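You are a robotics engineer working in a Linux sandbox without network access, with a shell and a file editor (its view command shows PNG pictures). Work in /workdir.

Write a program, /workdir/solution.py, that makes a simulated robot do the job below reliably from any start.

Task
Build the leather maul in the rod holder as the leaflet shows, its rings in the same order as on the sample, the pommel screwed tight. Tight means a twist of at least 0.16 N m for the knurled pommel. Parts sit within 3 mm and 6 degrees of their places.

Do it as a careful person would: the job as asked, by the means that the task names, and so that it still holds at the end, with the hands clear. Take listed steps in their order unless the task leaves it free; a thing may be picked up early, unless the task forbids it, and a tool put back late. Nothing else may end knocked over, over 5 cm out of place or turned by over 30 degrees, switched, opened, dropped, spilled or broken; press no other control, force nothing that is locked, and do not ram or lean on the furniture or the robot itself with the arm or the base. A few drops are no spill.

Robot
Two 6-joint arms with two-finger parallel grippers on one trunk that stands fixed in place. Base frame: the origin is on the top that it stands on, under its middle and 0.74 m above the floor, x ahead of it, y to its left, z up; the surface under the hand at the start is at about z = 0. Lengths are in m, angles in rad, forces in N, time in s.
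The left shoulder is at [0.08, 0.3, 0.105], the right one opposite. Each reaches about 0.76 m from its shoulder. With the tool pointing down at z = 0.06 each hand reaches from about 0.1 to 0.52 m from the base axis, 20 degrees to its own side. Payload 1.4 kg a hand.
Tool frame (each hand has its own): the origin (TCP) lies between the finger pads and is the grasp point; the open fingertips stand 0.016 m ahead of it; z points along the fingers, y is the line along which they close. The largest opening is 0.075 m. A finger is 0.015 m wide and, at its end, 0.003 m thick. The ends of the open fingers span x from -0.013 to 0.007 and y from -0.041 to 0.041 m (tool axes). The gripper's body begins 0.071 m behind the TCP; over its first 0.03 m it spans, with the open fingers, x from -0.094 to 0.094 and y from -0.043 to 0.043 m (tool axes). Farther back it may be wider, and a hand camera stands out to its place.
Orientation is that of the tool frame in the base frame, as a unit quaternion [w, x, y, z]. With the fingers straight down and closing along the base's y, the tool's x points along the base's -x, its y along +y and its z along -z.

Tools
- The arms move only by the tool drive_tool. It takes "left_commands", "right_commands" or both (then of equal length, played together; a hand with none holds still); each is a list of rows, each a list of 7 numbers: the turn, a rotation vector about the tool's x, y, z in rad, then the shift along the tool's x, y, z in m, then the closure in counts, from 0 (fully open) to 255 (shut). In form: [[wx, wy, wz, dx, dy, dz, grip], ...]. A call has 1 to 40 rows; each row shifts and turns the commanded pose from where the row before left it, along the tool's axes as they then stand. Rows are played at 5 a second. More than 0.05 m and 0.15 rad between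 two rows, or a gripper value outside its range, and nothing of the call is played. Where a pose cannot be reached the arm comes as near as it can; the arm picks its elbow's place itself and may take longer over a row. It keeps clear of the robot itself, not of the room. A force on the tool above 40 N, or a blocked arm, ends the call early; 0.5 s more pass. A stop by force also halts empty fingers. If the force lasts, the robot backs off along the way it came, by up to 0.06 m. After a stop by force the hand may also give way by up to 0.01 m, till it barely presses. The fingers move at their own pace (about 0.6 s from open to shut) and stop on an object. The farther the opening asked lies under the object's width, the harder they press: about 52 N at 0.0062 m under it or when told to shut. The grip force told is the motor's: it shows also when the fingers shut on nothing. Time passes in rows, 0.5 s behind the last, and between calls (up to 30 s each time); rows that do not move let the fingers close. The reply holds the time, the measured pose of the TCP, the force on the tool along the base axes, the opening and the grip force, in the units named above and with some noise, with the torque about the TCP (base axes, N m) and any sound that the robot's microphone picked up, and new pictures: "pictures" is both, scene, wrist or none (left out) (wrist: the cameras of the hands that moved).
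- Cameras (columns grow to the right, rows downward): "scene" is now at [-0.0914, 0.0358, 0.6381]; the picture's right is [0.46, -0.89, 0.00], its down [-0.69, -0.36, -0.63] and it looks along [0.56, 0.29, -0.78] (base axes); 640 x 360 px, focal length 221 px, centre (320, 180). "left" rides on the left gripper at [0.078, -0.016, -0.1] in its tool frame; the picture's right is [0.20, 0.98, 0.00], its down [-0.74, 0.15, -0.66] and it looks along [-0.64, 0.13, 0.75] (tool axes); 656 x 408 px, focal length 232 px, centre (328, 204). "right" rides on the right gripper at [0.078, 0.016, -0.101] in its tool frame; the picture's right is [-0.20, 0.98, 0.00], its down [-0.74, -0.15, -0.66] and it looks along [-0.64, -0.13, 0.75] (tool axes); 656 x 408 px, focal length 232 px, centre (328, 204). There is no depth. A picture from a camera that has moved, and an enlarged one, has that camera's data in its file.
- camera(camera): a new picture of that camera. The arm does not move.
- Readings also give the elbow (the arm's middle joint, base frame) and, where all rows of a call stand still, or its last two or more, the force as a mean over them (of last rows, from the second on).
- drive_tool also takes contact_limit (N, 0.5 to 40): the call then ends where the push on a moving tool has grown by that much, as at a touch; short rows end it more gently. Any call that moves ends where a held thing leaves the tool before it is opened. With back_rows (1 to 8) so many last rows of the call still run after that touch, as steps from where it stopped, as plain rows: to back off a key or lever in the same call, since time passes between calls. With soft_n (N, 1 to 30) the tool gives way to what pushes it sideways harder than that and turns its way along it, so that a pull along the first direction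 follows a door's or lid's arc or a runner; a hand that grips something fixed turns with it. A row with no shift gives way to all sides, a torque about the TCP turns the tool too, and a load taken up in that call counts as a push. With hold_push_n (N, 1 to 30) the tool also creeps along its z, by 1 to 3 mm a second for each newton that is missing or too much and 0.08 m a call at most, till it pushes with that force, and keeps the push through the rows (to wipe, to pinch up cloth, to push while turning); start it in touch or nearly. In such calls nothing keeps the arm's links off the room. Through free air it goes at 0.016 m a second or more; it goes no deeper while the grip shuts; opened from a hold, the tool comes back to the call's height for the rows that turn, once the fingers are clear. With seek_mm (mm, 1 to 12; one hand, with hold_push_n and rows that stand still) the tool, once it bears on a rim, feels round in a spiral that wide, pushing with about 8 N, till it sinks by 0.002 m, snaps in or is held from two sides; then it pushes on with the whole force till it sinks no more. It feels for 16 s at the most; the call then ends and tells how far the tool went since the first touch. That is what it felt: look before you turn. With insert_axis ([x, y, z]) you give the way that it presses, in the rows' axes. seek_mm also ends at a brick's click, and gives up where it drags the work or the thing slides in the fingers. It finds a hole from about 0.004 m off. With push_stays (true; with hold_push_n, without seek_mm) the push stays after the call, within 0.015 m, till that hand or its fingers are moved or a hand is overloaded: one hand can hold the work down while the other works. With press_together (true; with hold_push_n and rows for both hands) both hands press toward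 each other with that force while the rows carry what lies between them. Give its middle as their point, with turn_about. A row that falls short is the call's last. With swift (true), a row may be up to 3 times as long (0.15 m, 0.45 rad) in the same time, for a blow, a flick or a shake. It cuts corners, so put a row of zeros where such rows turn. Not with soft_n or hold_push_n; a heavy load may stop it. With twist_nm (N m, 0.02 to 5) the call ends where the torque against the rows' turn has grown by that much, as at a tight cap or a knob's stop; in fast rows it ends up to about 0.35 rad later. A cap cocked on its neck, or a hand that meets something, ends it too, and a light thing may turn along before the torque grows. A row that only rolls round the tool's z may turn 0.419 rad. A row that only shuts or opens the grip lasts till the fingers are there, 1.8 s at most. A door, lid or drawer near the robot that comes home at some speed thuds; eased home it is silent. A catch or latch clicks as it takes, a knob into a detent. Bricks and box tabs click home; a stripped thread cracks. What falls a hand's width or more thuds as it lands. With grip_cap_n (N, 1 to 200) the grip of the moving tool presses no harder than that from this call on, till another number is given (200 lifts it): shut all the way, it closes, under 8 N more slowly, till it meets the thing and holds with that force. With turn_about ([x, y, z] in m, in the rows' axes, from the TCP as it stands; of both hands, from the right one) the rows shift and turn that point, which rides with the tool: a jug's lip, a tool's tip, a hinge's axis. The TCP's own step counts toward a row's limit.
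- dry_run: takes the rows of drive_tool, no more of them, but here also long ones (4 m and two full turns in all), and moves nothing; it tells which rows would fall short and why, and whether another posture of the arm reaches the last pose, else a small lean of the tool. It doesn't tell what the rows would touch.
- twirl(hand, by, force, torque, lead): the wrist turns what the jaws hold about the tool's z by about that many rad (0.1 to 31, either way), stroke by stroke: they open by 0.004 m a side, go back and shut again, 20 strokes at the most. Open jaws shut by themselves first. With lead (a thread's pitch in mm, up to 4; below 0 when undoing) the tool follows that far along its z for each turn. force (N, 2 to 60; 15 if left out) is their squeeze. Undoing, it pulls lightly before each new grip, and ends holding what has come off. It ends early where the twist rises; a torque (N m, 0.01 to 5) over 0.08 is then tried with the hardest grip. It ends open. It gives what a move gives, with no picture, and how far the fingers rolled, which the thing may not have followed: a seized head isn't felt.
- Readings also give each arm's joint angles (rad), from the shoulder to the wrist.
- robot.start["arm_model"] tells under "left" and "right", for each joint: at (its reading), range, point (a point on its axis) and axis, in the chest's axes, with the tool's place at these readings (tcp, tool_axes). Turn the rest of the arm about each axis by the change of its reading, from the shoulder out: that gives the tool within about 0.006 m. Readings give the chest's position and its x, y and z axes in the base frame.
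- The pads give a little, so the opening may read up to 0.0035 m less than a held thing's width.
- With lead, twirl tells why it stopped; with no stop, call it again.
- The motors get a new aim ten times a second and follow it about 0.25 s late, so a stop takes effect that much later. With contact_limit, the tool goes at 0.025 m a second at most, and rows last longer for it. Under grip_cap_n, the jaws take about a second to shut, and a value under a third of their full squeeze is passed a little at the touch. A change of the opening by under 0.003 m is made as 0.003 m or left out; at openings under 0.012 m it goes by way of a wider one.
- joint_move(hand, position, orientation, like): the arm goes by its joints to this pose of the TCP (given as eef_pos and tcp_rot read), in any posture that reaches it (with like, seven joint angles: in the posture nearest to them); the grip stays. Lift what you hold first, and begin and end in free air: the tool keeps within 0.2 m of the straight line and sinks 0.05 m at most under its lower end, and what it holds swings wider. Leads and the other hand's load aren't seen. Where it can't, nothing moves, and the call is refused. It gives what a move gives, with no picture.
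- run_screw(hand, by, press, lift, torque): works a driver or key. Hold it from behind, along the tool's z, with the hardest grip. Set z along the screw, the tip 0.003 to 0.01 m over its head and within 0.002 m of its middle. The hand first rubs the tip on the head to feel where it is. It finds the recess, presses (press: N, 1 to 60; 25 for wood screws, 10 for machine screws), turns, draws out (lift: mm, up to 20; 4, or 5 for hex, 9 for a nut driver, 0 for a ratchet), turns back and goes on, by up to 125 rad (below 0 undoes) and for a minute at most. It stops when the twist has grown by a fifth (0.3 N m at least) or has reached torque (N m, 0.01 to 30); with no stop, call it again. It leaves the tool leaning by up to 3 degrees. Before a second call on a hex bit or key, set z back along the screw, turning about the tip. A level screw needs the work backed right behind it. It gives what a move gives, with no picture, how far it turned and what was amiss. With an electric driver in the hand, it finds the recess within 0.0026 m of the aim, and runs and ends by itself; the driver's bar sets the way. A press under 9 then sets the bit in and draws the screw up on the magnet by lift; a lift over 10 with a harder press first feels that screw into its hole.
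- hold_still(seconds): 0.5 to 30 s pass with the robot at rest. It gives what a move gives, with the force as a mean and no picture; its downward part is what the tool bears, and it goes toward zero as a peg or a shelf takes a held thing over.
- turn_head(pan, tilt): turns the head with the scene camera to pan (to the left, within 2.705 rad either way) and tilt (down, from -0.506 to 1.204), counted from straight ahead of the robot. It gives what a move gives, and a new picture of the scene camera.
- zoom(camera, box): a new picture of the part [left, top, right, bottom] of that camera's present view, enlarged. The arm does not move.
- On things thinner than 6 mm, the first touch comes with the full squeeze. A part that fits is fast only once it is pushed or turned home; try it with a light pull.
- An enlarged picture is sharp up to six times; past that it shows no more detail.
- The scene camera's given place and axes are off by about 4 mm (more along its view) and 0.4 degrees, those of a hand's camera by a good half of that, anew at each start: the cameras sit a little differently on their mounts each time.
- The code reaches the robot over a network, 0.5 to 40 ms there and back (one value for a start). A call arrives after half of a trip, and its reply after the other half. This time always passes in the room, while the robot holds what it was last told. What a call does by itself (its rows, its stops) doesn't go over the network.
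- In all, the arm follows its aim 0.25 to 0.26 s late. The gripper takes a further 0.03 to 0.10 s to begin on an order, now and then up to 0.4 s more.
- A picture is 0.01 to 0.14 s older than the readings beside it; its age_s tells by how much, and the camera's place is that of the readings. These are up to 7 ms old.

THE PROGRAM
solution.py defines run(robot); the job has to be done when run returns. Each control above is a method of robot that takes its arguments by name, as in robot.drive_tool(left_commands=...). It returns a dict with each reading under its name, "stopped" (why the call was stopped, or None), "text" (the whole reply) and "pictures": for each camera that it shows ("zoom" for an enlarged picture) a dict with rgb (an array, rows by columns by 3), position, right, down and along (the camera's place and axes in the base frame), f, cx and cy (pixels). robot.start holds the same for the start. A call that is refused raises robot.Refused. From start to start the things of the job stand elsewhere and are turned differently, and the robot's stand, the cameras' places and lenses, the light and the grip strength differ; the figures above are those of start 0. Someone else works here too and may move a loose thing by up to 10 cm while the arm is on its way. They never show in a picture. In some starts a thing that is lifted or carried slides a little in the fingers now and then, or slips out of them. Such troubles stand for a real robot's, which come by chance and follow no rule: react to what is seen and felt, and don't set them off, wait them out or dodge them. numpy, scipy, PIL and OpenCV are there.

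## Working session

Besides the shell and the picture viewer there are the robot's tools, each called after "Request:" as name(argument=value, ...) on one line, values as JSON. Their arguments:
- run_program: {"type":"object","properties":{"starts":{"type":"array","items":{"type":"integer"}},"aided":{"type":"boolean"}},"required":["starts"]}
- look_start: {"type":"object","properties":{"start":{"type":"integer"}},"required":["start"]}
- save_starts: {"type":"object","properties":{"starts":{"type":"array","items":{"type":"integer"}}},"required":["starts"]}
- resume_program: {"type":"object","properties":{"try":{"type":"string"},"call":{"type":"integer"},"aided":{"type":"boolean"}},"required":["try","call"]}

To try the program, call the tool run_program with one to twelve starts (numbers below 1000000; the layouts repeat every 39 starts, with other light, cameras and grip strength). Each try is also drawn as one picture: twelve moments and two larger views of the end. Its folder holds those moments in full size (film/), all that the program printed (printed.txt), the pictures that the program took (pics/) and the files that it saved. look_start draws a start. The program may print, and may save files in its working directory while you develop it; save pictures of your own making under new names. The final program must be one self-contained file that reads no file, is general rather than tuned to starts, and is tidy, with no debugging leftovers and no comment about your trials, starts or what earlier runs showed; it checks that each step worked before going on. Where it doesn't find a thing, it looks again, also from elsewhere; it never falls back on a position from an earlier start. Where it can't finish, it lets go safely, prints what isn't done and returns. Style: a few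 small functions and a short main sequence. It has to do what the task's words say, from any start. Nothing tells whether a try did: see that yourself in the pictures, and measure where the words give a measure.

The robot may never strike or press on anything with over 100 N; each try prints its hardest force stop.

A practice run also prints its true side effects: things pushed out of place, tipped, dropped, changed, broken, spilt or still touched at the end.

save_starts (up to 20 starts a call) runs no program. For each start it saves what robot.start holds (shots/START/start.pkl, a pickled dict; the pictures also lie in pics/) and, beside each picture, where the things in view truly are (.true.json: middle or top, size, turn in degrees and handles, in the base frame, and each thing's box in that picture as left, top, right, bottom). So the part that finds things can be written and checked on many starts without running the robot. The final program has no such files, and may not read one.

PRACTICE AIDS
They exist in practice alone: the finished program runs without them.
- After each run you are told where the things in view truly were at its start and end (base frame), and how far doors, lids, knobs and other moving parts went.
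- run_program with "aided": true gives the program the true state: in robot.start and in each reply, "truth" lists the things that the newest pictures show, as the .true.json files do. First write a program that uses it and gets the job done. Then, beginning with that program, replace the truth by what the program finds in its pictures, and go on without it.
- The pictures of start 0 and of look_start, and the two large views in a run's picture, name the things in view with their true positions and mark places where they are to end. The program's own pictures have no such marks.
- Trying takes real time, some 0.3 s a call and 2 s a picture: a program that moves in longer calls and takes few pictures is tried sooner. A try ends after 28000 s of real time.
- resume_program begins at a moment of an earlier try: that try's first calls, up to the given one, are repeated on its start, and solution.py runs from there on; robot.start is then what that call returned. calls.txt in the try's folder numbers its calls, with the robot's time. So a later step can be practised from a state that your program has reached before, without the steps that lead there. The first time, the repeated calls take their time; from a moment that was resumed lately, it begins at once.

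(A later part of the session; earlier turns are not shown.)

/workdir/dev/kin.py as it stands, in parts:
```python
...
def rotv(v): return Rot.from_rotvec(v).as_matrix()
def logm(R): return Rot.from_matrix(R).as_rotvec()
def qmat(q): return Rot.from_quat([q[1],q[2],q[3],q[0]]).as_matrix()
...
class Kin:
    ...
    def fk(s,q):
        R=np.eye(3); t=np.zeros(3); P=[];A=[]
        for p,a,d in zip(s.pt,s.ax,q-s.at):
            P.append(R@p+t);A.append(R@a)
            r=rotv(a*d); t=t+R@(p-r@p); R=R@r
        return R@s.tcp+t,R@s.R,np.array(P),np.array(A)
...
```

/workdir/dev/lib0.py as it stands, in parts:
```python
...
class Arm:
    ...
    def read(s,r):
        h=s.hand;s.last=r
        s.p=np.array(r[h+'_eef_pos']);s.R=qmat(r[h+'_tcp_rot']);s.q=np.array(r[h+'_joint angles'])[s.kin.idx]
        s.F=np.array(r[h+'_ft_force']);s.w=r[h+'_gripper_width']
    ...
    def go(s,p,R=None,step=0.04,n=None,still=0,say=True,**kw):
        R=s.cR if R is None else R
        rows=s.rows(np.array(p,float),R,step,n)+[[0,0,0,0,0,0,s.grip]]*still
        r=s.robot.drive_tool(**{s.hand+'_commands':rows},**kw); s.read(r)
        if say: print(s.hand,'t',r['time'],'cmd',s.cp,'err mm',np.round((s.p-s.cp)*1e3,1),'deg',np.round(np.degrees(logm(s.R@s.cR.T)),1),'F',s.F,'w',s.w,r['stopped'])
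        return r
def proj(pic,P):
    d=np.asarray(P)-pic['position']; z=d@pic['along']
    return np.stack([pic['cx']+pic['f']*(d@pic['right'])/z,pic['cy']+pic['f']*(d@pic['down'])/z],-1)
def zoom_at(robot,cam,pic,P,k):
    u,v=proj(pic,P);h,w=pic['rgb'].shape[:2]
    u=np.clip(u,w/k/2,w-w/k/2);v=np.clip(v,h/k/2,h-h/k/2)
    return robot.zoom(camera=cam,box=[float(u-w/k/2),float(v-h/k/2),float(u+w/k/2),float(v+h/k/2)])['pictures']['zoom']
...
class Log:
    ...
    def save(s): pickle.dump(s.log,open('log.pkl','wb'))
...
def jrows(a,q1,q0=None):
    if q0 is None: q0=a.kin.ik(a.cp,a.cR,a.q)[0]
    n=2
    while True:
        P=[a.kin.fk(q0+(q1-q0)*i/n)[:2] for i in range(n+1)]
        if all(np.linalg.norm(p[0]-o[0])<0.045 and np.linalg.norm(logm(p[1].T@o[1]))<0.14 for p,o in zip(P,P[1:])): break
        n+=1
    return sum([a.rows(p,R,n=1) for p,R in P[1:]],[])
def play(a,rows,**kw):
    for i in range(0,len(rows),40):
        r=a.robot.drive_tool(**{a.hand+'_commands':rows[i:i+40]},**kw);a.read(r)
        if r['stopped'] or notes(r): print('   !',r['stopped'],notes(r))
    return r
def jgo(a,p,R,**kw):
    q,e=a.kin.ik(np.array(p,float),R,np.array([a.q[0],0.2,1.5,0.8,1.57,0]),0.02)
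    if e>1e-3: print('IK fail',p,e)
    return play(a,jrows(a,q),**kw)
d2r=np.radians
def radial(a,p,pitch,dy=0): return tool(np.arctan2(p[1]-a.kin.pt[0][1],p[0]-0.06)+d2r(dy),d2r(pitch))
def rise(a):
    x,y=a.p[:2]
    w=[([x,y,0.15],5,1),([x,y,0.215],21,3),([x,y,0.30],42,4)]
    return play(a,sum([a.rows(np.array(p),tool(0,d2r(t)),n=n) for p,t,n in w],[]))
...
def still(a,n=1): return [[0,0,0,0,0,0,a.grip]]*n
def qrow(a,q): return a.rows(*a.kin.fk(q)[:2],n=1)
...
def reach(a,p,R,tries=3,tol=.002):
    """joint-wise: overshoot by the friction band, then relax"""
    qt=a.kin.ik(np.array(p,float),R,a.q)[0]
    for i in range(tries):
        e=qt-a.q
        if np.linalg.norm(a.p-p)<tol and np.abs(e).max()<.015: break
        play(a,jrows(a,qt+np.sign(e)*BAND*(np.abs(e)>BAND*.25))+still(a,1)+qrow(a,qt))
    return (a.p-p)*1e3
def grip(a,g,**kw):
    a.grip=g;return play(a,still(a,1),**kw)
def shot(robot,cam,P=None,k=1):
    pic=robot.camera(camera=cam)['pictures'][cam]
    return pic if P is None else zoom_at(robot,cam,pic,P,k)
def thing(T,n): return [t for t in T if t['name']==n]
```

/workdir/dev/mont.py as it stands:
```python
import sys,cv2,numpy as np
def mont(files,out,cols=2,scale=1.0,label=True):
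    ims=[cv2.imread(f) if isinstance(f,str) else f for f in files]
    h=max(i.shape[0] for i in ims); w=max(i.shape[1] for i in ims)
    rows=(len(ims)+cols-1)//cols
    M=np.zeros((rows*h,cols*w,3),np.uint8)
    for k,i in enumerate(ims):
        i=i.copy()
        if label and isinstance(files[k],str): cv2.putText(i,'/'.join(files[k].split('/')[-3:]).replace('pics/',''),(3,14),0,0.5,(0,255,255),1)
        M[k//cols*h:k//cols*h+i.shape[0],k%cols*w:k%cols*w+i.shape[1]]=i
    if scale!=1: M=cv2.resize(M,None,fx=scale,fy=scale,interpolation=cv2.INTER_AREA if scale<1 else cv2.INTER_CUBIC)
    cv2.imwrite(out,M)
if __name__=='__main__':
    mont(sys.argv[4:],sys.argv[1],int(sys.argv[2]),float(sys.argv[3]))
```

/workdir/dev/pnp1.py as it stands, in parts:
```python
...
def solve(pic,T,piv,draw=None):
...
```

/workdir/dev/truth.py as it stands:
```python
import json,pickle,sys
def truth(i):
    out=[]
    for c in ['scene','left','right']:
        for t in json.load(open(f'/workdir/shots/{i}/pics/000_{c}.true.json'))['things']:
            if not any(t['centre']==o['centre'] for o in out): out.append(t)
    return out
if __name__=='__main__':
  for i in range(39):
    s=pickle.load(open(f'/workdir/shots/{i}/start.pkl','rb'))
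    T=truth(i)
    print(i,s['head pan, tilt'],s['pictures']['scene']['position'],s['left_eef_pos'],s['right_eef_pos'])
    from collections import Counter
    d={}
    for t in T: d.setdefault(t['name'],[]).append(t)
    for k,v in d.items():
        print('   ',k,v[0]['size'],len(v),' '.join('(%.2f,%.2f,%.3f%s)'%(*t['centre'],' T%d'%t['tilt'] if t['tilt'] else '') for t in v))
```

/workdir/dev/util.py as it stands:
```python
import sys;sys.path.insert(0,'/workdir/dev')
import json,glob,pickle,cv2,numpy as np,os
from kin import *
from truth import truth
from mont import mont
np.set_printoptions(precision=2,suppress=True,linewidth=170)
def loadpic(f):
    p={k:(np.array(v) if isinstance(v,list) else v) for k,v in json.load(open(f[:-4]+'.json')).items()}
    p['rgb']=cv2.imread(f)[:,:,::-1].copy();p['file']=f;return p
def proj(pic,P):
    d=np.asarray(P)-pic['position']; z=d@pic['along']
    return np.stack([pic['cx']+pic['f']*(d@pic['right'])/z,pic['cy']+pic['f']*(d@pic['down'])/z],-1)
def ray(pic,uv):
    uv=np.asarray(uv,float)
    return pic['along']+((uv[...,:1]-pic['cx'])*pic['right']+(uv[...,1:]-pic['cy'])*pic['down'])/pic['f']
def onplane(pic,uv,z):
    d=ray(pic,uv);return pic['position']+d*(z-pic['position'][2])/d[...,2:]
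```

View /tmp/m.png

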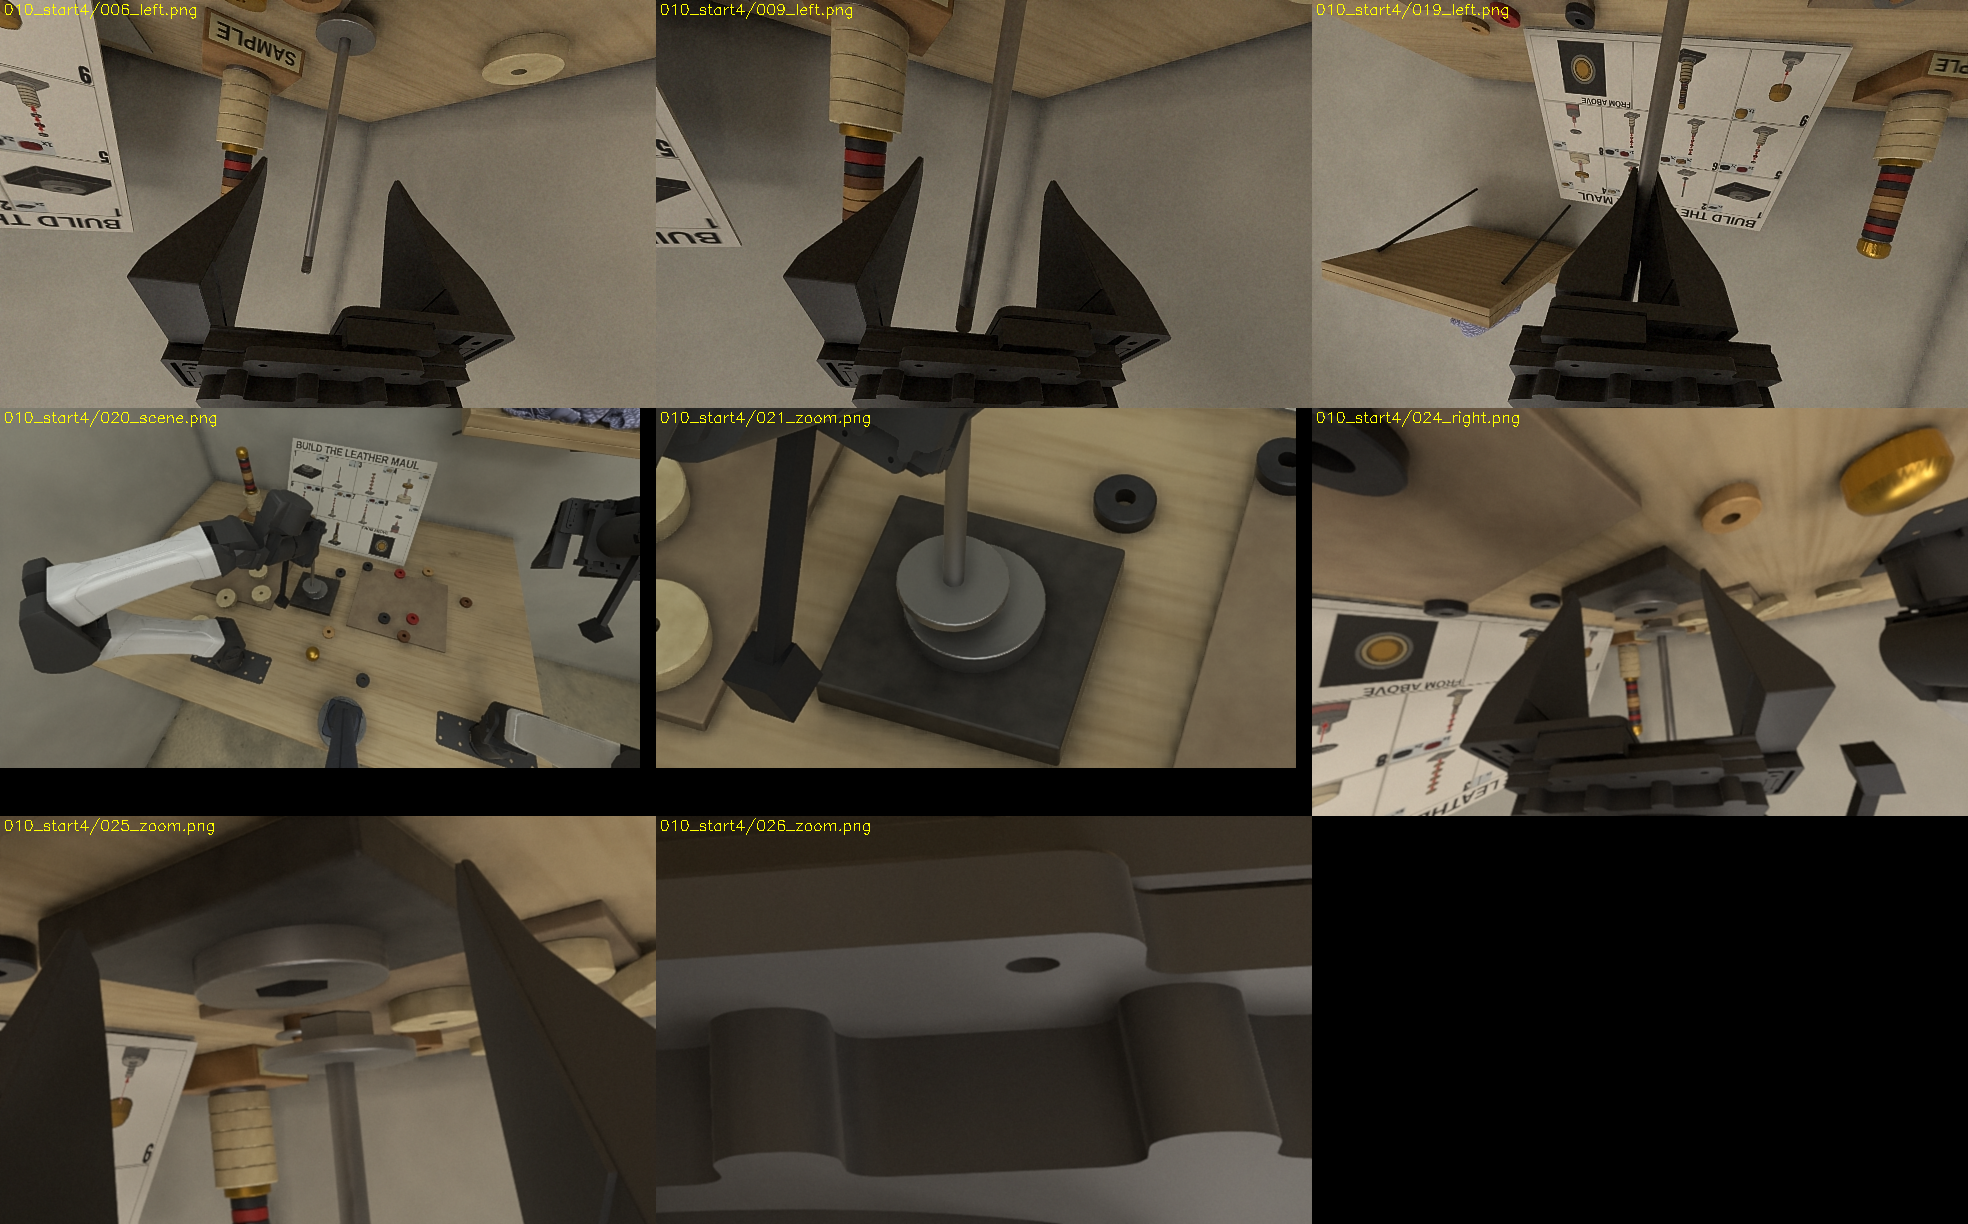

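```bash
cd /workdir
cat > dev/vis.py <<'E'
import cv2
UP=np.array([0.,0,1])
def unit(v): return v/np.linalg.norm(v,axis=-1,keepdims=True)
def project(pic,P):
    d=np.asarray(P)-pic['position']; z=np.maximum(d@pic['along'],1e-3)
    return np.stack([pic['cx']+pic['f']*(d@pic['right'])/z,pic['cy']+pic['f']*(d@pic['down'])/z],-1)
def sample(img,uv):
    flat=(uv.reshape(-1,2)-.5).astype('f4');n=len(flat)
    flat=np.vstack([flat,np.zeros((-n%512,2),'f4')]).reshape(-1,512,2)
    out=cv2.remap(img,flat,None,cv2.INTER_LINEAR,borderMode=cv2.BORDER_REPLICATE)
    return out.reshape(flat.shape[0]*512,-1)[:n].reshape(uv.shape[:-1]+img.shape[2:])
def hidden(P,eye,solids,p,R):
    """which points lie behind the solids of a part at pose p, R"""
    a=(P-p)@R;d=(eye-p)@R-a;out=np.zeros(len(P),bool)
    for r,z0,z1,sides in solids:
        if r<0: continue
        r=r*(np.cos(np.pi/sides) if sides else 1)-1e-4
        t0,t1=np.sort([(z0+1e-4-a[:,2])/d[:,2],(z1-1e-4-a[:,2])/d[:,2]],0)
        t0,t1=np.maximum(t0,0),np.minimum(t1,1)
        t=np.clip(-(a[:,:2]*d[:,:2]).sum(1)/(d[:,:2]**2).sum(1),t0,t1)
        out|=(t0<t1)&(np.linalg.norm(a[:,:2]+t[:,None]*d[:,:2],axis=1)<r)
    return out
def outline(solids,p,R,eye,n=60):
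    """visible edge points of a part, in its own frame, and the edges' directions"""
    e=(eye-p)@R;P=[];T=[]
    for r,z0,z1,sides in solids:
        hole,r=r<0,abs(r)
        if sides:
            a=np.arange(sides)*2*np.pi/sides+(np.pi/4 if sides==4 else 0)
            corner=r*np.c_[np.cos(a),np.sin(a),0*a];step=np.roll(corner,-1,0)-corner
            k=n//sides;s=(np.arange(k)+1)/(k+1)
            rim=(corner[:,None]+s[:,None]*step[:,None]).reshape(-1,3);t=np.repeat(unit(step),k,0)
        else:
            a=np.arange(n)*2*np.pi/n
            rim=r*np.c_[np.cos(a),np.sin(a),0*a];t=np.c_[-np.sin(a),np.cos(a),0*a]
        front=((e-rim)*np.cross(t,UP)).sum(1)>0
        for z,facing in((z0,e[2]<z0),(z1,e[2]>z1)):
            if z1-z0>6*r and not sides: continue
            keep=np.full(len(rim),facing)|(front&(not hole))
            P.append(rim[keep]+z*UP);T.append(t[keep])
        if hole: continue
        if sides: posts=corner[front[::k]|np.roll(front[::k],1)]
        else:
            a=np.arctan2(e[1],e[0])+np.array([-1,1])*np.arccos(min(1,r/np.hypot(*e[:2])))
            posts=r*np.c_[np.cos(a),np.sin(a),0*a]
        k=int(np.clip((z1-z0)/r*n/10,2,n))
        for c in posts:
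            P.append(c+np.linspace(z0,z1,k+2)[1:-1,None]*UP);T.append(np.tile(UP,(k,1)))
    P,T=np.vstack(P),np.vstack(T)
    keep=~hidden(P,e,solids,np.zeros(3),np.eye(3))
    return P[keep],T[keep]
def lab(pic,blur):
    if 'lab' not in pic: pic['lab']=cv2.cvtColor(pic['rgb'].astype('f4')/255,cv2.COLOR_RGB2Lab)*np.array([1,1.2,1.2],'f4')
    return cv2.GaussianBlur(pic['lab'],(0,0),blur)
def shifted(p,R,P,X):
    """points P of the part under each of the pose changes X (shift, turn)"""
    W=P@R.T
    return p+X[:,None,:3]+W@Rot.from_rotvec(X[:,3:]).as_matrix().transpose(0,2,1)
def seen_edges(pic,solids,p,R,covers):
    P,T=outline(solids,p,R,pic['position']);W=p+P@R.T
    uv=project(pic,W);t=unit(project(pic,W+1e-4*T@R.T)-uv+1e-12)
    h,w=pic['rgb'].shape[:2]
    keep=(uv>3).all(1)&(uv<[w-3,h-3]).all(1)
    for c in covers: keep&=~hidden(W,pic['position'],*c)
    if 'mask' in pic: keep&=sample(pic['mask'],uv)==0
    return P[keep],t[keep]
def fit(pic,solids,p,R,spread,covers=(),search=True,draw=None):
    """spread: 6 x k, columns are one-sigma pose changes"""
    rng=np.random.default_rng(0);k=spread.shape[1];x=np.zeros(k)
    def pose(x):
        d=spread@x;return p+d[:3],rotv(d[3:])@R
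    P,t=seen_edges(pic,solids,p,R,covers)
    if len(P)<12: return p,R,0.
    def pixels(P,X): return project(pic,shifted(p,R,P,X@spread.T))
    if search:
        S=np.eye(k)
        for it in range(7):
            n=t[:,::-1]*[1,-1];X=rng.multivariate_normal(x,S,1500 if it<2 else 400);X[0]=x
            uv=pixels(P,X);wide=np.median(((uv*n).sum(2)).std(0))
            b=float(np.clip(wide/8,1,5));img=lab(pic,b)
            g=np.linalg.norm(sample(img,uv+b*n)-sample(img,uv-b*n),axis=2)
            score=(g/(g+5)).mean(1)-.004*(X**2).sum(1)
            best=X[np.argsort(-score)[:20]];x=best[0];S=np.cov(best.T).reshape(k,k)*1.2+np.eye(k)*1e-6
            P,t=seen_edges(pic,solids,*pose(x),covers)
            if len(P)<12: return p,R,0.
    img=lab(pic,1.)
    for w in(6,4,3,2,2):
        P,t=seen_edges(pic,solids,*pose(x),covers);n=t[:,::-1]*[1,-1]
        if len(P)<12: return p,R,0.
        uv=pixels(P,x[None])[0];s=np.arange(-w-1.5,w+1.6,.5)
        line=uv[:,None]+s[:,None]*n[:,None]
        v=sum(sample(img,line+a*t[:,None]) for a in(-2,0,2))/3
        g=np.linalg.norm(v[:,4:]-v[:,:-4],axis=2);s=s[2:-2]
        peak=(g[:,1:-1]>=g[:,:-2])&(g[:,1:-1]>g[:,2:])
        j=(peak*g[:,1:-1]*np.exp(-.5*(s[1:-1]/w)**2)).argmax(1)+1;i=np.arange(len(P))
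        a,b,c=g[i,j-1],g[i,j],g[i,j+1]
        off=s[j]+.25*(a-c)/np.minimum(a-2*b+c,-1e-6);weight=peak[i,j-1]*b**2/(b**2+9);off[weight==0]=0
        J=((pixels(P,x+np.eye(k)*1e-3)-uv)*n).sum(2).T/1e-3;dx=np.zeros(k)
        for _ in range(6):
            r=off-J@dx;W=weight/(1+(r/(w/3))**2)
            dx=np.linalg.solve(J.T@(W[:,None]*J)+np.eye(k),J.T@(W*off)-x)
        x=x+dx
    if draw is not None:
        for u,ww,rr in zip(pixels(P,x[None])[0],weight,r): cv2.circle(draw,tuple(int(v) for v in u),1,(0,255,0) if ww>.3 and abs(rr)<1.2 else (0,0,255),-1)
    return *pose(x),float((weight*(np.abs(r)<1.2)).mean())
def spread(shift,tilt=0,yaw=0):
    S=np.diag([*(np.ones(3)*shift),tilt,tilt,yaw]);return S[:,S.any(0)]
E
cat >> dev/util.py <<'E'
exec(open('/workdir/dev/vis.py').read())
E
cat > dev/t1.py <<'E'
from util import *
I=np.eye(3)
# holder dimensions from the scene zoom
pic=loadpic('../runs/005_start22/pics/014_zoom.png');H=np.array([.31,-.043,0])
def px(pic,uv,z): return onplane(pic,np.array(uv)/1.3,z)
for zp in(.016,.018,.02):
    c=px(pic,[[240,80],[565,82],[595,378],[232,376]],zp);print(zp,np.linalg.norm(c-np.roll(c,1,0),axis=1)*1e3,c.mean(0)*1e3,px(pic,[[233,401]],0)*1e3,c[3]*1e3)
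for r in(.033,.034,.035,.036):
    p,R,q=fit(pic,[(r,.02,.032,0)],H,I,spread([.005,.005,1e-5]));print(r,p*1e3,q)
for r in(.0135,.014,.0145,.015,.0155):
    p2,R,q=fit(pic,[(-r,.02,.032,6)],H,I,spread([.005,.005,1e-5],0,.05));print(r,p2*1e3,np.degrees(logm(R)),q)
for f,box in(('../runs/010_start4/pics/025_zoom.png',(180,90,440,280)),('../shots/30/pics/000_left.png',(180,330,300,408))):
    im=cv2.imread(f)[box[1]:box[3],box[0]:box[2]];k=600/im.shape[0]
    cv2.imwrite('/tmp/a%d.png'%box[1],cv2.resize(np.clip(im*1.5,0,255).astype('u1'),None,fx=k,fy=k,interpolation=cv2.INTER_CUBIC))
mont(['/tmp/a90.png','/tmp/a330.png'],'/tmp/m.png',2,.7,False)
E
cd dev; python3 t1.py
```

```text
0.016 [120.09 121.21 119.91 120.65] [315.56 -40.25  16.  ] [[255.14  20.38   0.  ]] [255.83  20.4   16.  ]
0.018 [119.71 120.83 119.52 120.27] [314.31 -40.13  18.  ] [[255.14  20.38   0.  ]] [254.77  20.34  18.  ]
0.02 [119.33 120.44 119.14 119.88] [313.06 -40.    20.  ] [[255.14  20.38   0.  ]] [253.71  20.27  20.  ]
0.033 [312.13 -41.08   0.  ] 0.3198241889476776
0.034 [313.2  -40.16   0.  ] 0.7528504133224487
0.035 [314.13 -40.62  -0.  ] 0.33447420597076416
0.036 [313.91 -38.25  -0.  ] 0.29447025060653687
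0.0135 [312.63 -40.18   0.  ] [ 0.    0.   -0.63] 0.3288802206516266
0.014 [313.36 -40.22   0.  ] [ 0.    0.   -0.12] 0.8633530139923096
0.0145 [313.59 -40.16  -0.  ] [ 0.    0.   -0.62] 0.9756726622581482
0.015 [313.93 -39.96  -0.  ] [ 0.   0.  -0.2] 0.5054570436477661
0.0155 [314.4  -39.35  -0.  ] [0.   0.   0.02] 0.4123028516769409
```

View /tmp/m.png

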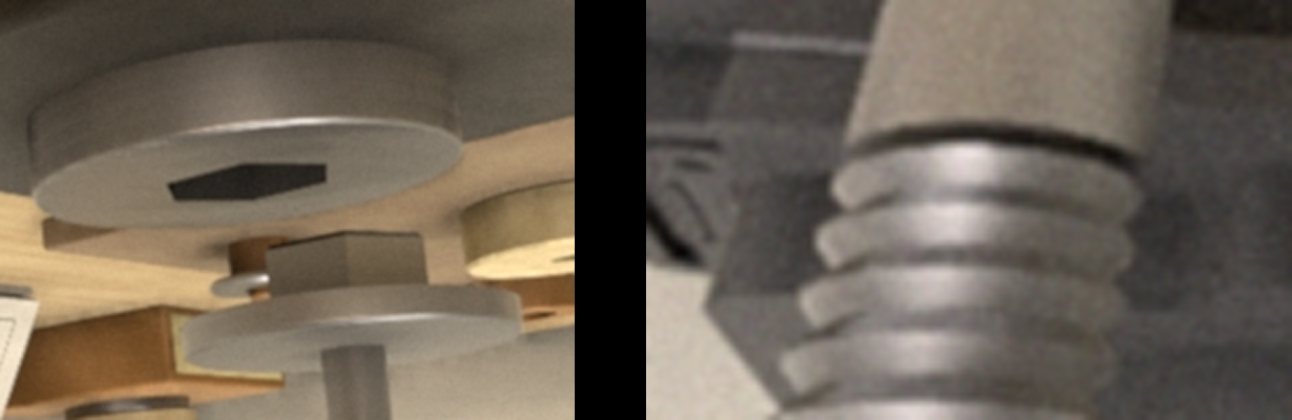

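```bash
cd /workdir; cat > dev/e5.py <<'E'
def run(robot):
    robot=Log(robot)
    L,R=Arm(robot,'left'),Arm(robot,'right')
    T=robot.start['truth'];H=np.array(thing(T,'rod holder')[0]['centre']);H[2]=.032
    rod=np.array(thing(T,'maul rod')[0]['centre'])
    rise(L);rise(R)
    g=rod*[1,1,0]+[0,0,.08];Rg=radial(L,g,60,-15);h=Rg[:,2]*[1,1,0];h/=np.linalg.norm(h)
    jgo(L,g-h*.06+[0,0,.1],Rg);jgo(L,g-h*.06,Rg);shot(robot,'left',rod*[1,1,0]+[0,0,.02],3)
    L.go(g+h*.004,Rg);print(reach(L,g+h*.004,Rg));shot(robot,'left',rod*[1,1,0]+[0,0,.02],2.5)
    r=grip(L,255);print(L.w,L.F)
    L.go(L.cp+[0,0,.09]);shot(robot,'left',L.p-[0,0,.065],2.5)
    p=H+[0,0,.11];Rp=radial(L,p,60,14)
    jgo(L,p+[0,0,.03],Rp);L.go(p);print(reach(L,p,Rp),L.F)
    shot(robot,'left',H+[0,0,.01],2.2)
    pic=robot.turn_head(pan=.3,tilt=.95)['pictures']['scene'];zoom_at(robot,'scene',pic,H+[0,0,.02],6)
    print(L.cp.tolist(),L.cR.tolist(),thing(L.last['truth'],'maul rod'))
    robot.save()
E
cat dev/kin.py dev/lib0.py dev/e5.py > solution.py
```

```text
(no output)
```

Request:
run_program(starts=[4], aided=true)

```text
start 4: the program ran to its end; ended at 21 s after 23 calls; force stops 0; side effects: ml rod is still touched; picture: runs/011_start4/film.png
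truly, at the start (base frame, m): rod holder middle [0.31, 0.157, 0.016], turned -90.0 degrees; maul rod middle [0.45, 0.535, 0.114], turned -118.0 degrees; rawhide disc middle [0.118, 0.422, 0.008], turned 148.0 degrees; rawhide disc middle [0.254, 0.302, 0.017], turned -90.0 degrees; rawhide disc middle [0.39, 0.674, 0.008], turned -56.0 degrees; rawhide disc middle [0.329, 0.347, 0.017], turned -90.0 degrees; brass collar middle [0.46, 0.449, 0.009], turned 60.0 degrees; leather ring middle [0.451, 0.031, 0.014], turned -2.0 degrees; leather ring middle [0.452, -0.068, 0.014], turned 75.0 degrees; leather ring middle [0.409, 0.107, 0.005], turned -102.0 degrees; leather ring middle [0.245, -0.104, 0.014], turned -7.0 degrees; leather ring middle [0.202, 0.086, 0.005], turned 172.0 degrees; leather ring middle [0.493, -0.153, 0.005], turned 138.0 degrees; leather ring middle [0.41, -0.265, 0.005], turned 54.0 degrees; leather ring middle [0.107, -0.026, 0.005], turned -17.0 degrees; leather ring middle [0.304, -0.121, 0.014], turned 149.0 degrees
truly, at the end (base frame, m): rod holder middle [0.31, 0.157, 0.016], turned -90.0 degrees; maul rod middle [0.301, 0.158, 0.163], turned -151.0 degrees; rawhide disc middle [0.118, 0.422, 0.008], turned 148.0 degrees; rawhide disc middle [0.212, 0.392, 0.015], turned -21.0 degrees; rawhide disc middle [0.254, 0.302, 0.017], turned -90.0 degrees; rawhide disc middle [0.39, 0.674, 0.008], turned -56.0 degrees; brass collar middle [0.46, 0.449, 0.009], turned 60.0 degrees; leather ring middle [0.451, 0.031, 0.014], turned -2.0 degrees; leather ring middle [0.452, -0.068, 0.014], turned 75.0 degrees; leather ring middle [0.409, 0.107, 0.005], turned -102.0 degrees; leather ring middle [0.245, -0.104, 0.014], turned -7.0 degrees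; leather ring middle [0.202, 0.086, 0.005], turned 172.0 degrees; leather ring middle [0.493, -0.153, 0.005], turned 138.0 degrees; leather ring middle [0.41, -0.265, 0.005], turned 54.0 degrees; leather ring middle [0.107, -0.026, 0.005], turned -17.0 degrees; leather ring middle [0.304, -0.121, 0.014], turned 149.0 degrees
left t 8.4 cmd [0.4538 0.5361 0.08  ] err mm [-6.8 -6.2 -2.4] deg [-0.3  0.6 -1. ] F [-5.2 -2.   0.5] w 0.075 None
[-0.8432  0.0912 -0.1   ]
0.0094 [-1.9 -0.3  0.3]
left t 12.3 cmd [0.4538 0.5361 0.17  ] err mm [ -1.7  -0.1 -19.9] deg [-1.2  1.4  0.1] F [-0.4  0.3 -5.1] w 0.0094 None
left t 16.2 cmd [0.31  0.157 0.142] err mm [-12.7   8.7 -18.6] deg [ 3.8  5.2 -0.7] F [ 2.8  0.7 -0.1] w 0.0094 None
[ -7.2   3.7 -13. ] [ 0.3  0.  -2.1]
[0.3099914438779859, 0.15700551546975805, 0.14200182465868016] [[-0.4812728103762295, 0.2711880183639548, 0.8335667583873513], [0.1355947939865323, 0.9625263937634434, -0.23485526000600912], [-0.8660199384750418, -2.138137177716366e-06, -0.5000094660695059]] [{'name': 'maul rod', 'centre': [0.301, 0.158, 0.163], 'size': [0.052, 0.052, 0.228], 'yaw': -151.0, 'tilt': 3, 'foot_top_z': [0.047, 0.278]}]
```

```bash
cd /workdir; rm -f /tmp/m.png; python3 dev/mont.py /tmp/m.png 2 .9 $(ls runs/011_start4/pics/*zoom.png | head -4); cat runs/011_start4/calls.txt | tail -3
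```

```text
21 20.3 s zoom
22 21.4 s turn_head
23 21.4 s zoom
```

View /tmp/m.png

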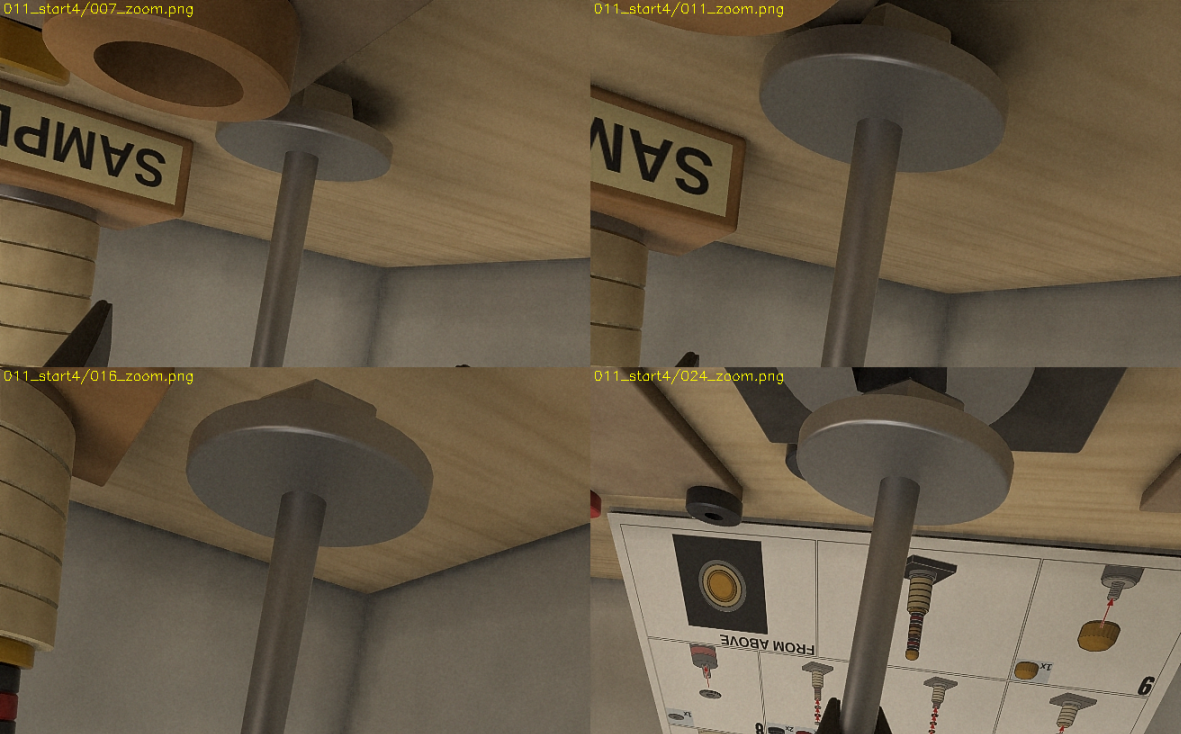

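```bash
cd /workdir/dev; cat > t1.py <<'E'
from util import *
from scipy.optimize import minimize
fs=['../runs/011_start4/pics/%s_zoom.png'%n for n in('007','011','016','024')]+['../runs/010_start4/pics/025_zoom.png']
uv=[(313,105),(322,45),(345,45),(345,48),(338,213)]
def rod(hr=.0138,hh=.012,ft=.005,sr=.005): return [(hr,0,hh,6),(.026,hh,hh+ft,0),(sr,hh+ft,.228,0)]
D=[];poses=[]
for f,u in zip(fs,uv):
    pic=loadpic(f);dist=pic['f']*.052/{'007':195,'011':272,'016':272,'024':238,'025':153}[f[-12:-9]]
    p0=pic['position']+ray(pic,u)*dist;best=None
    for yaw in(0,20,40):
        im=np.clip(pic['rgb'][:,:,::-1]*1.4,0,255).astype('u1')
        p,R,q=fit(pic,rod(),p0,rotv([0,0,np.radians(yaw)]),spread(.005,.06,.15),draw=im)
        print(f[-12:],p*1e3,np.degrees(logm(R)),round(q,2))
        if best is None or q>best[0]: best=q,p,R,im
    D.append(best[3]);poses.append((pic,best[1],best[2]))
mont(D[:4],'/tmp/m.png',2,.8)
for name,vals in dict(hr=[.0125,.013,.0135,.0138,.0141],hh=[.010,.011,.012,.013,.014],ft=[.004,.005,.006],sr=[.0046,.0048,.005,.0052]).items():
    print(name,[(v,round(np.mean([fit(pic,rod(**{name:v}),p-(v-.012)*UP*(name=='hh'),R,spread(.002,.02,.05),search=False)[2] for pic,p,R in poses]),3)) for v in vals])
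E
python3 t1.py | sed 's/np.float64//g'
```

```text
007_zoom.png [453.48 537.54  -2.77] [-0.56 -0.97 -3.05] 0.54
007_zoom.png [453.57 537.57  -2.79] [-0.77 -0.82 23.79] 0.58
007_zoom.png [453.71 537.61  -2.82] [-0.86 -0.8  32.12] 0.54
011_zoom.png [451.01 531.85  -5.4 ] [-1.32 -0.2   0.47] 0.57
011_zoom.png [451.04 531.86  -5.41] [-1.34  0.17 32.3 ] 0.59
011_zoom.png [450.99 531.84  -5.39] [-1.33  0.35 47.1 ] 0.58
016_zoom.png [445.1  533.23  63.77] [-1.89  2.09 -3.51] 0.56
016_zoom.png [445.14 533.24  63.76] [-1.4   2.44 21.33] 0.57
016_zoom.png [445.14 533.23  63.75] [-1.14  2.61 33.97] 0.58
024_zoom.png [297.21 165.36  44.07] [1.59 2.85 0.64] 0.67
024_zoom.png [297.21 165.36  44.08] [ 2.19  2.47 25.26] 0.65
024_zoom.png [297.2  165.37  44.09] [ 2.31  2.37 30.44] 0.65
025_zoom.png [311.76 164.89  51.71] [ 4.9   0.41 -5.03] 0.5
025_zoom.png [314.22 167.97  51.27] [ 4.61 -1.12 22.57] 0.44
025_zoom.png [311.53 164.26  51.62] [ 4.28 -1.96 54.04] 0.49
hr [(0.0125, (0.561)), (0.013, (0.563)), (0.0135, (0.579)), (0.0138, (0.583)), (0.0141, (0.578))]
hh [(0.01, (0.638)), (0.011, (0.603)), (0.012, (0.583)), (0.013, (0.574)), (0.014, (0.583))]
ft [(0.004, (0.582)), (0.005, (0.583)), (0.006, (0.516))]
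sr [(0.0046, (0.472)), (0.0048, (0.574)), (0.005, (0.583)), (0.0052, (0.532))]
```

View /tmp/m.png

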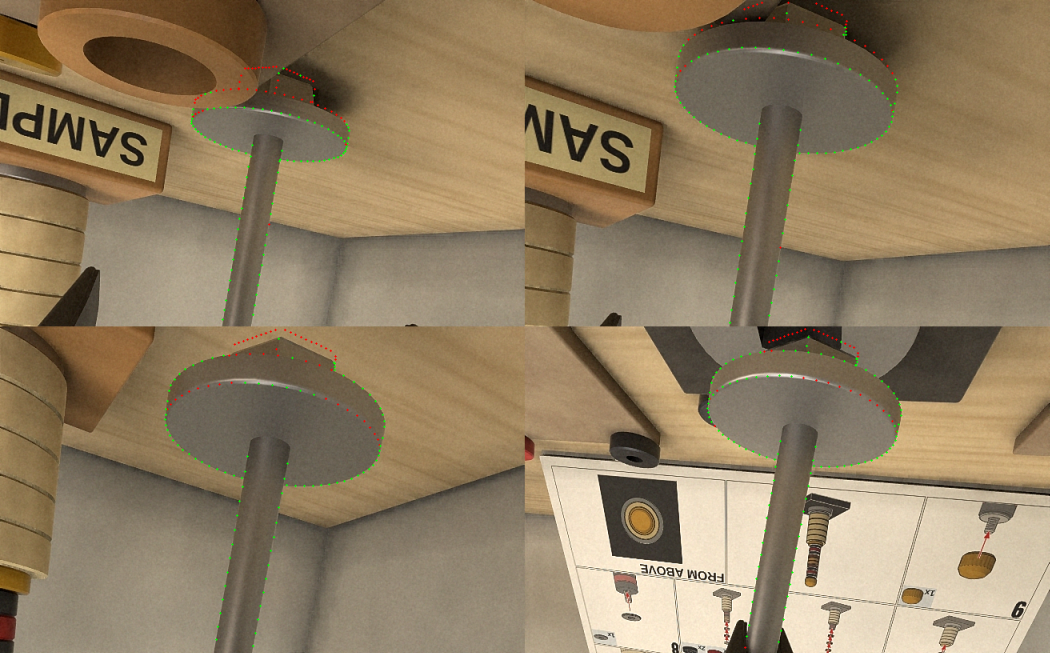

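```bash
cd /workdir
cat >> dev/lib0.py <<'E'
ROD=[(.0138,0,.010,6),(.026,.010,.015,0),(.005,.015,.228,0)]
HOLDER=[(.0849,-.032,-.014,4),(.034,-.014,0,0),(-.0143,-.01,0,6)]
def nudge(a,p,R,tol,point=np.zeros(3),tries=12,say=False):
    """tol: x,y,z,rx,ry,rz; point in the tool frame"""
    if not hasattr(a,'hi'): a.hi=d2r([1.1,1.2,1.3,2.,1.4,1.3]);a.lo=-a.hi
    w=1/np.array(tol)
    for i in range(tries):
        t,M,P,A=a.kin.fk(a.q);x=a.p+a.R@point
        e=np.r_[p+R@point-x,logm(R@a.R.T)]*w
        if say: print('   nudge',i,np.round(e,1))
        if np.abs(e).max()<1: break
        J=np.vstack([np.cross(A,x-P).T,A.T])*w[:,None];size=(J**2).sum(0);best=(np.inf,None)
        for m in range(1,64):
            S=np.array([m>>j&1 for j in range(6)],bool);K=J[:,S];dq=np.zeros(6)
            dq[S]=np.linalg.solve(K.T@K+np.diag(size[S])*.03,K.T@e)
            c=((e-J@dq)**2).sum()+(size*(S*.002**2+.03*dq**2)).sum()
            if c<best[0]: best=c,dq
        dq=best[1];q0=a.q.copy();mid=(a.hi+a.lo)/2;thr=np.where(dq>0,a.hi,a.lo);half=(a.hi-a.lo)/2
        extra=np.sign(dq)*np.minimum(np.abs(dq)*.6,half*.5)
        push=np.where(dq!=0,thr+dq+extra,mid)
        big=np.abs(dq).max()>d2r(1.5)
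        play(a,(jrows(a,q0+push) if big else qrow(a,q0+push))+qrow(a,q0+dq+mid))
        m=a.q-q0;stuck=np.abs(m)<.0008
        corr=np.where(stuck,np.sign(dq)*np.maximum(np.abs(dq),.004),.5*(dq-m))*(dq!=0)
        if say: print('      dq',np.round(np.degrees(dq),2),'got',np.round(np.degrees(m),2))
        a.hi=a.hi+corr*np.where(dq>0,1,.5*(np.abs(corr)>.008));a.lo=a.lo+corr*np.where(dq<0,1,.5*(np.abs(corr)>.008))
    return i,np.round(e,1)
def load(a,F):
    t,M,P,A=a.kin.fk(a.q);c=np.cross(A,t-P)@np.array([0,0,F])/np.array([80,80,80,10,10,10])
    a.hi=d2r([1.1,1.2,1.3,2.,1.4,1.3])+c;a.lo=-d2r([1.1,1.2,1.3,2.,1.4,1.3])+c
def box_at(pic,P,k):
    u,v=proj(pic,P);h,w=pic['rgb'].shape[:2]
    u=np.clip(u,w/k/2,w-w/k/2);v=np.clip(v,h/k/2,h-h/k/2)
    return [float(u-w/k/2),float(v-h/k/2),float(u+w/k/2),float(v+h/k/2)]
def wrist(a,P,k):
    s=a.robot.start;c=dict(s['pictures'][a.hand]);M=a.R@qmat(s[a.hand+'_tcp_rot']).T
    c['position']=a.p+M@(c['position']-s[a.hand+'_eef_pos'])
    for n in('right','down','along'): c[n]=M@c[n]
    return a.robot.zoom(camera=a.hand,box=box_at(c,P,k))['pictures']['zoom']
N=[0]
def dbg(pic): return np.clip(pic['rgb'][:,:,::-1]*1.3,0,255).astype('u1')
def put(im): N[0]+=1;cv2.imwrite('dbg%02d.png'%N[0],im)
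E
cat > dev/e6.py <<'E'
def rod_in(robot,L,H,rod):
    g=rod*[1,1,0]+[0,0,.072];Rg=radial(L,g,60,-15);h=Rg[:,2]*[1,1,0];h/=np.linalg.norm(h)
    jgo(L,g-h*.06+[0,0,.1],Rg);jgo(L,g-h*.06,Rg)
    L.go(g,Rg);print(nudge(L,g,Rg,[.002,.002,.002,.02,.02,.03]))
    r=grip(L,255);print(L.w,L.F)
    L.go(L.cp+[0,0,.09]);load(L,2.5)
    pic=wrist(L,L.p-[0,0,.05],2.2);best=(0,)
    for yaw in(0,15,30,45):
        im=dbg(pic);p,R,q=fit(pic,ROD,L.p-[0,0,.072],rotv([0,0,d2r(yaw)]),spread(.005,.06,.1),draw=im)
        print(yaw,p,np.degrees(logm(R)),q)
        if q>best[0]: best=q,p,R,im
    put(best[3]);hp,hR=L.R.T@(best[1]-L.p),L.R.T@best[2]
    p=H+[0,0,.1];Rp=radial(L,p,60,14)
    jgo(L,p+[0,0,.03],Rp);load(L,2.5)
    Hp,HR=H.copy(),np.eye(3)
    def goal(dz):
        Rr=min((HR@rotv([0,0,k*np.pi/3]) for k in range(6)),key=lambda M:np.linalg.norm(logm(M@(L.R@hR).T)))
        R=Rr@hR.T;return Hp+HR[:,2]*dz-R@hp,R
    for i,(dz,tol) in enumerate([(.015,.002),(.005,.0006),(.003,.0004),(.003,.0004)]):
        print('nudge',nudge(L,*goal(dz),[tol,tol,.0015,.02,.02,.02],hp,say=i==1))
        pic=wrist(L,L.p-[0,0,.06],2.);im=dbg(pic)
        p,R,q=fit(pic,ROD,L.p+L.R@hp,L.R@hR,spread(.0005,.01,.01),draw=im);hp,hR=L.R.T@(p-L.p),L.R.T@R
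        Hp,HR,q2=fit(pic,HOLDER,Hp,HR,spread(.006,.05,.05) if i==0 else spread(.002,.01,.01),covers=[(ROD,p,R)],draw=im);put(im)
        print('rel',HR.T@(p-Hp)*1e3,np.degrees(logm(HR.T@R)),q,q2,'H',Hp*1e3,np.degrees(logm(HR)),thing(L.last['truth'],'maul rod')[0]['centre'])
    return hp,hR,Hp,HR
def run(robot):
    robot=Log(robot)
    L,R=Arm(robot,'left'),Arm(robot,'right')
    T=robot.start['truth'];H=np.array(thing(T,'rod holder')[0]['centre']);H[2]=.032
    rod=np.array(thing(T,'maul rod')[0]['centre'])
    rise(L);rise(R)
    hp,hR,Hp,HR=rod_in(robot,L,H,rod)
    def rel(): return HR.T@(L.p+L.R@hp-Hp)*1e3
    r=play(L,still(L,3),hold_push_n=5,seek_mm=3,insert_axis=[float(v) for v in -hR[:,2]]);print(rel(),L.F,r['time'],thing(r['truth'],'maul rod'))
    wrist(L,L.p-[0,0,.06],2.)
    r=grip(L,0);print(thing(r['truth'],'maul rod'));wrist(L,L.p-[0,0,.06],2.)
    robot.save()
E
cat dev/kin.py dev/vis.py dev/lib0.py dev/e6.py > solution.py
```

```text
(no output)
```

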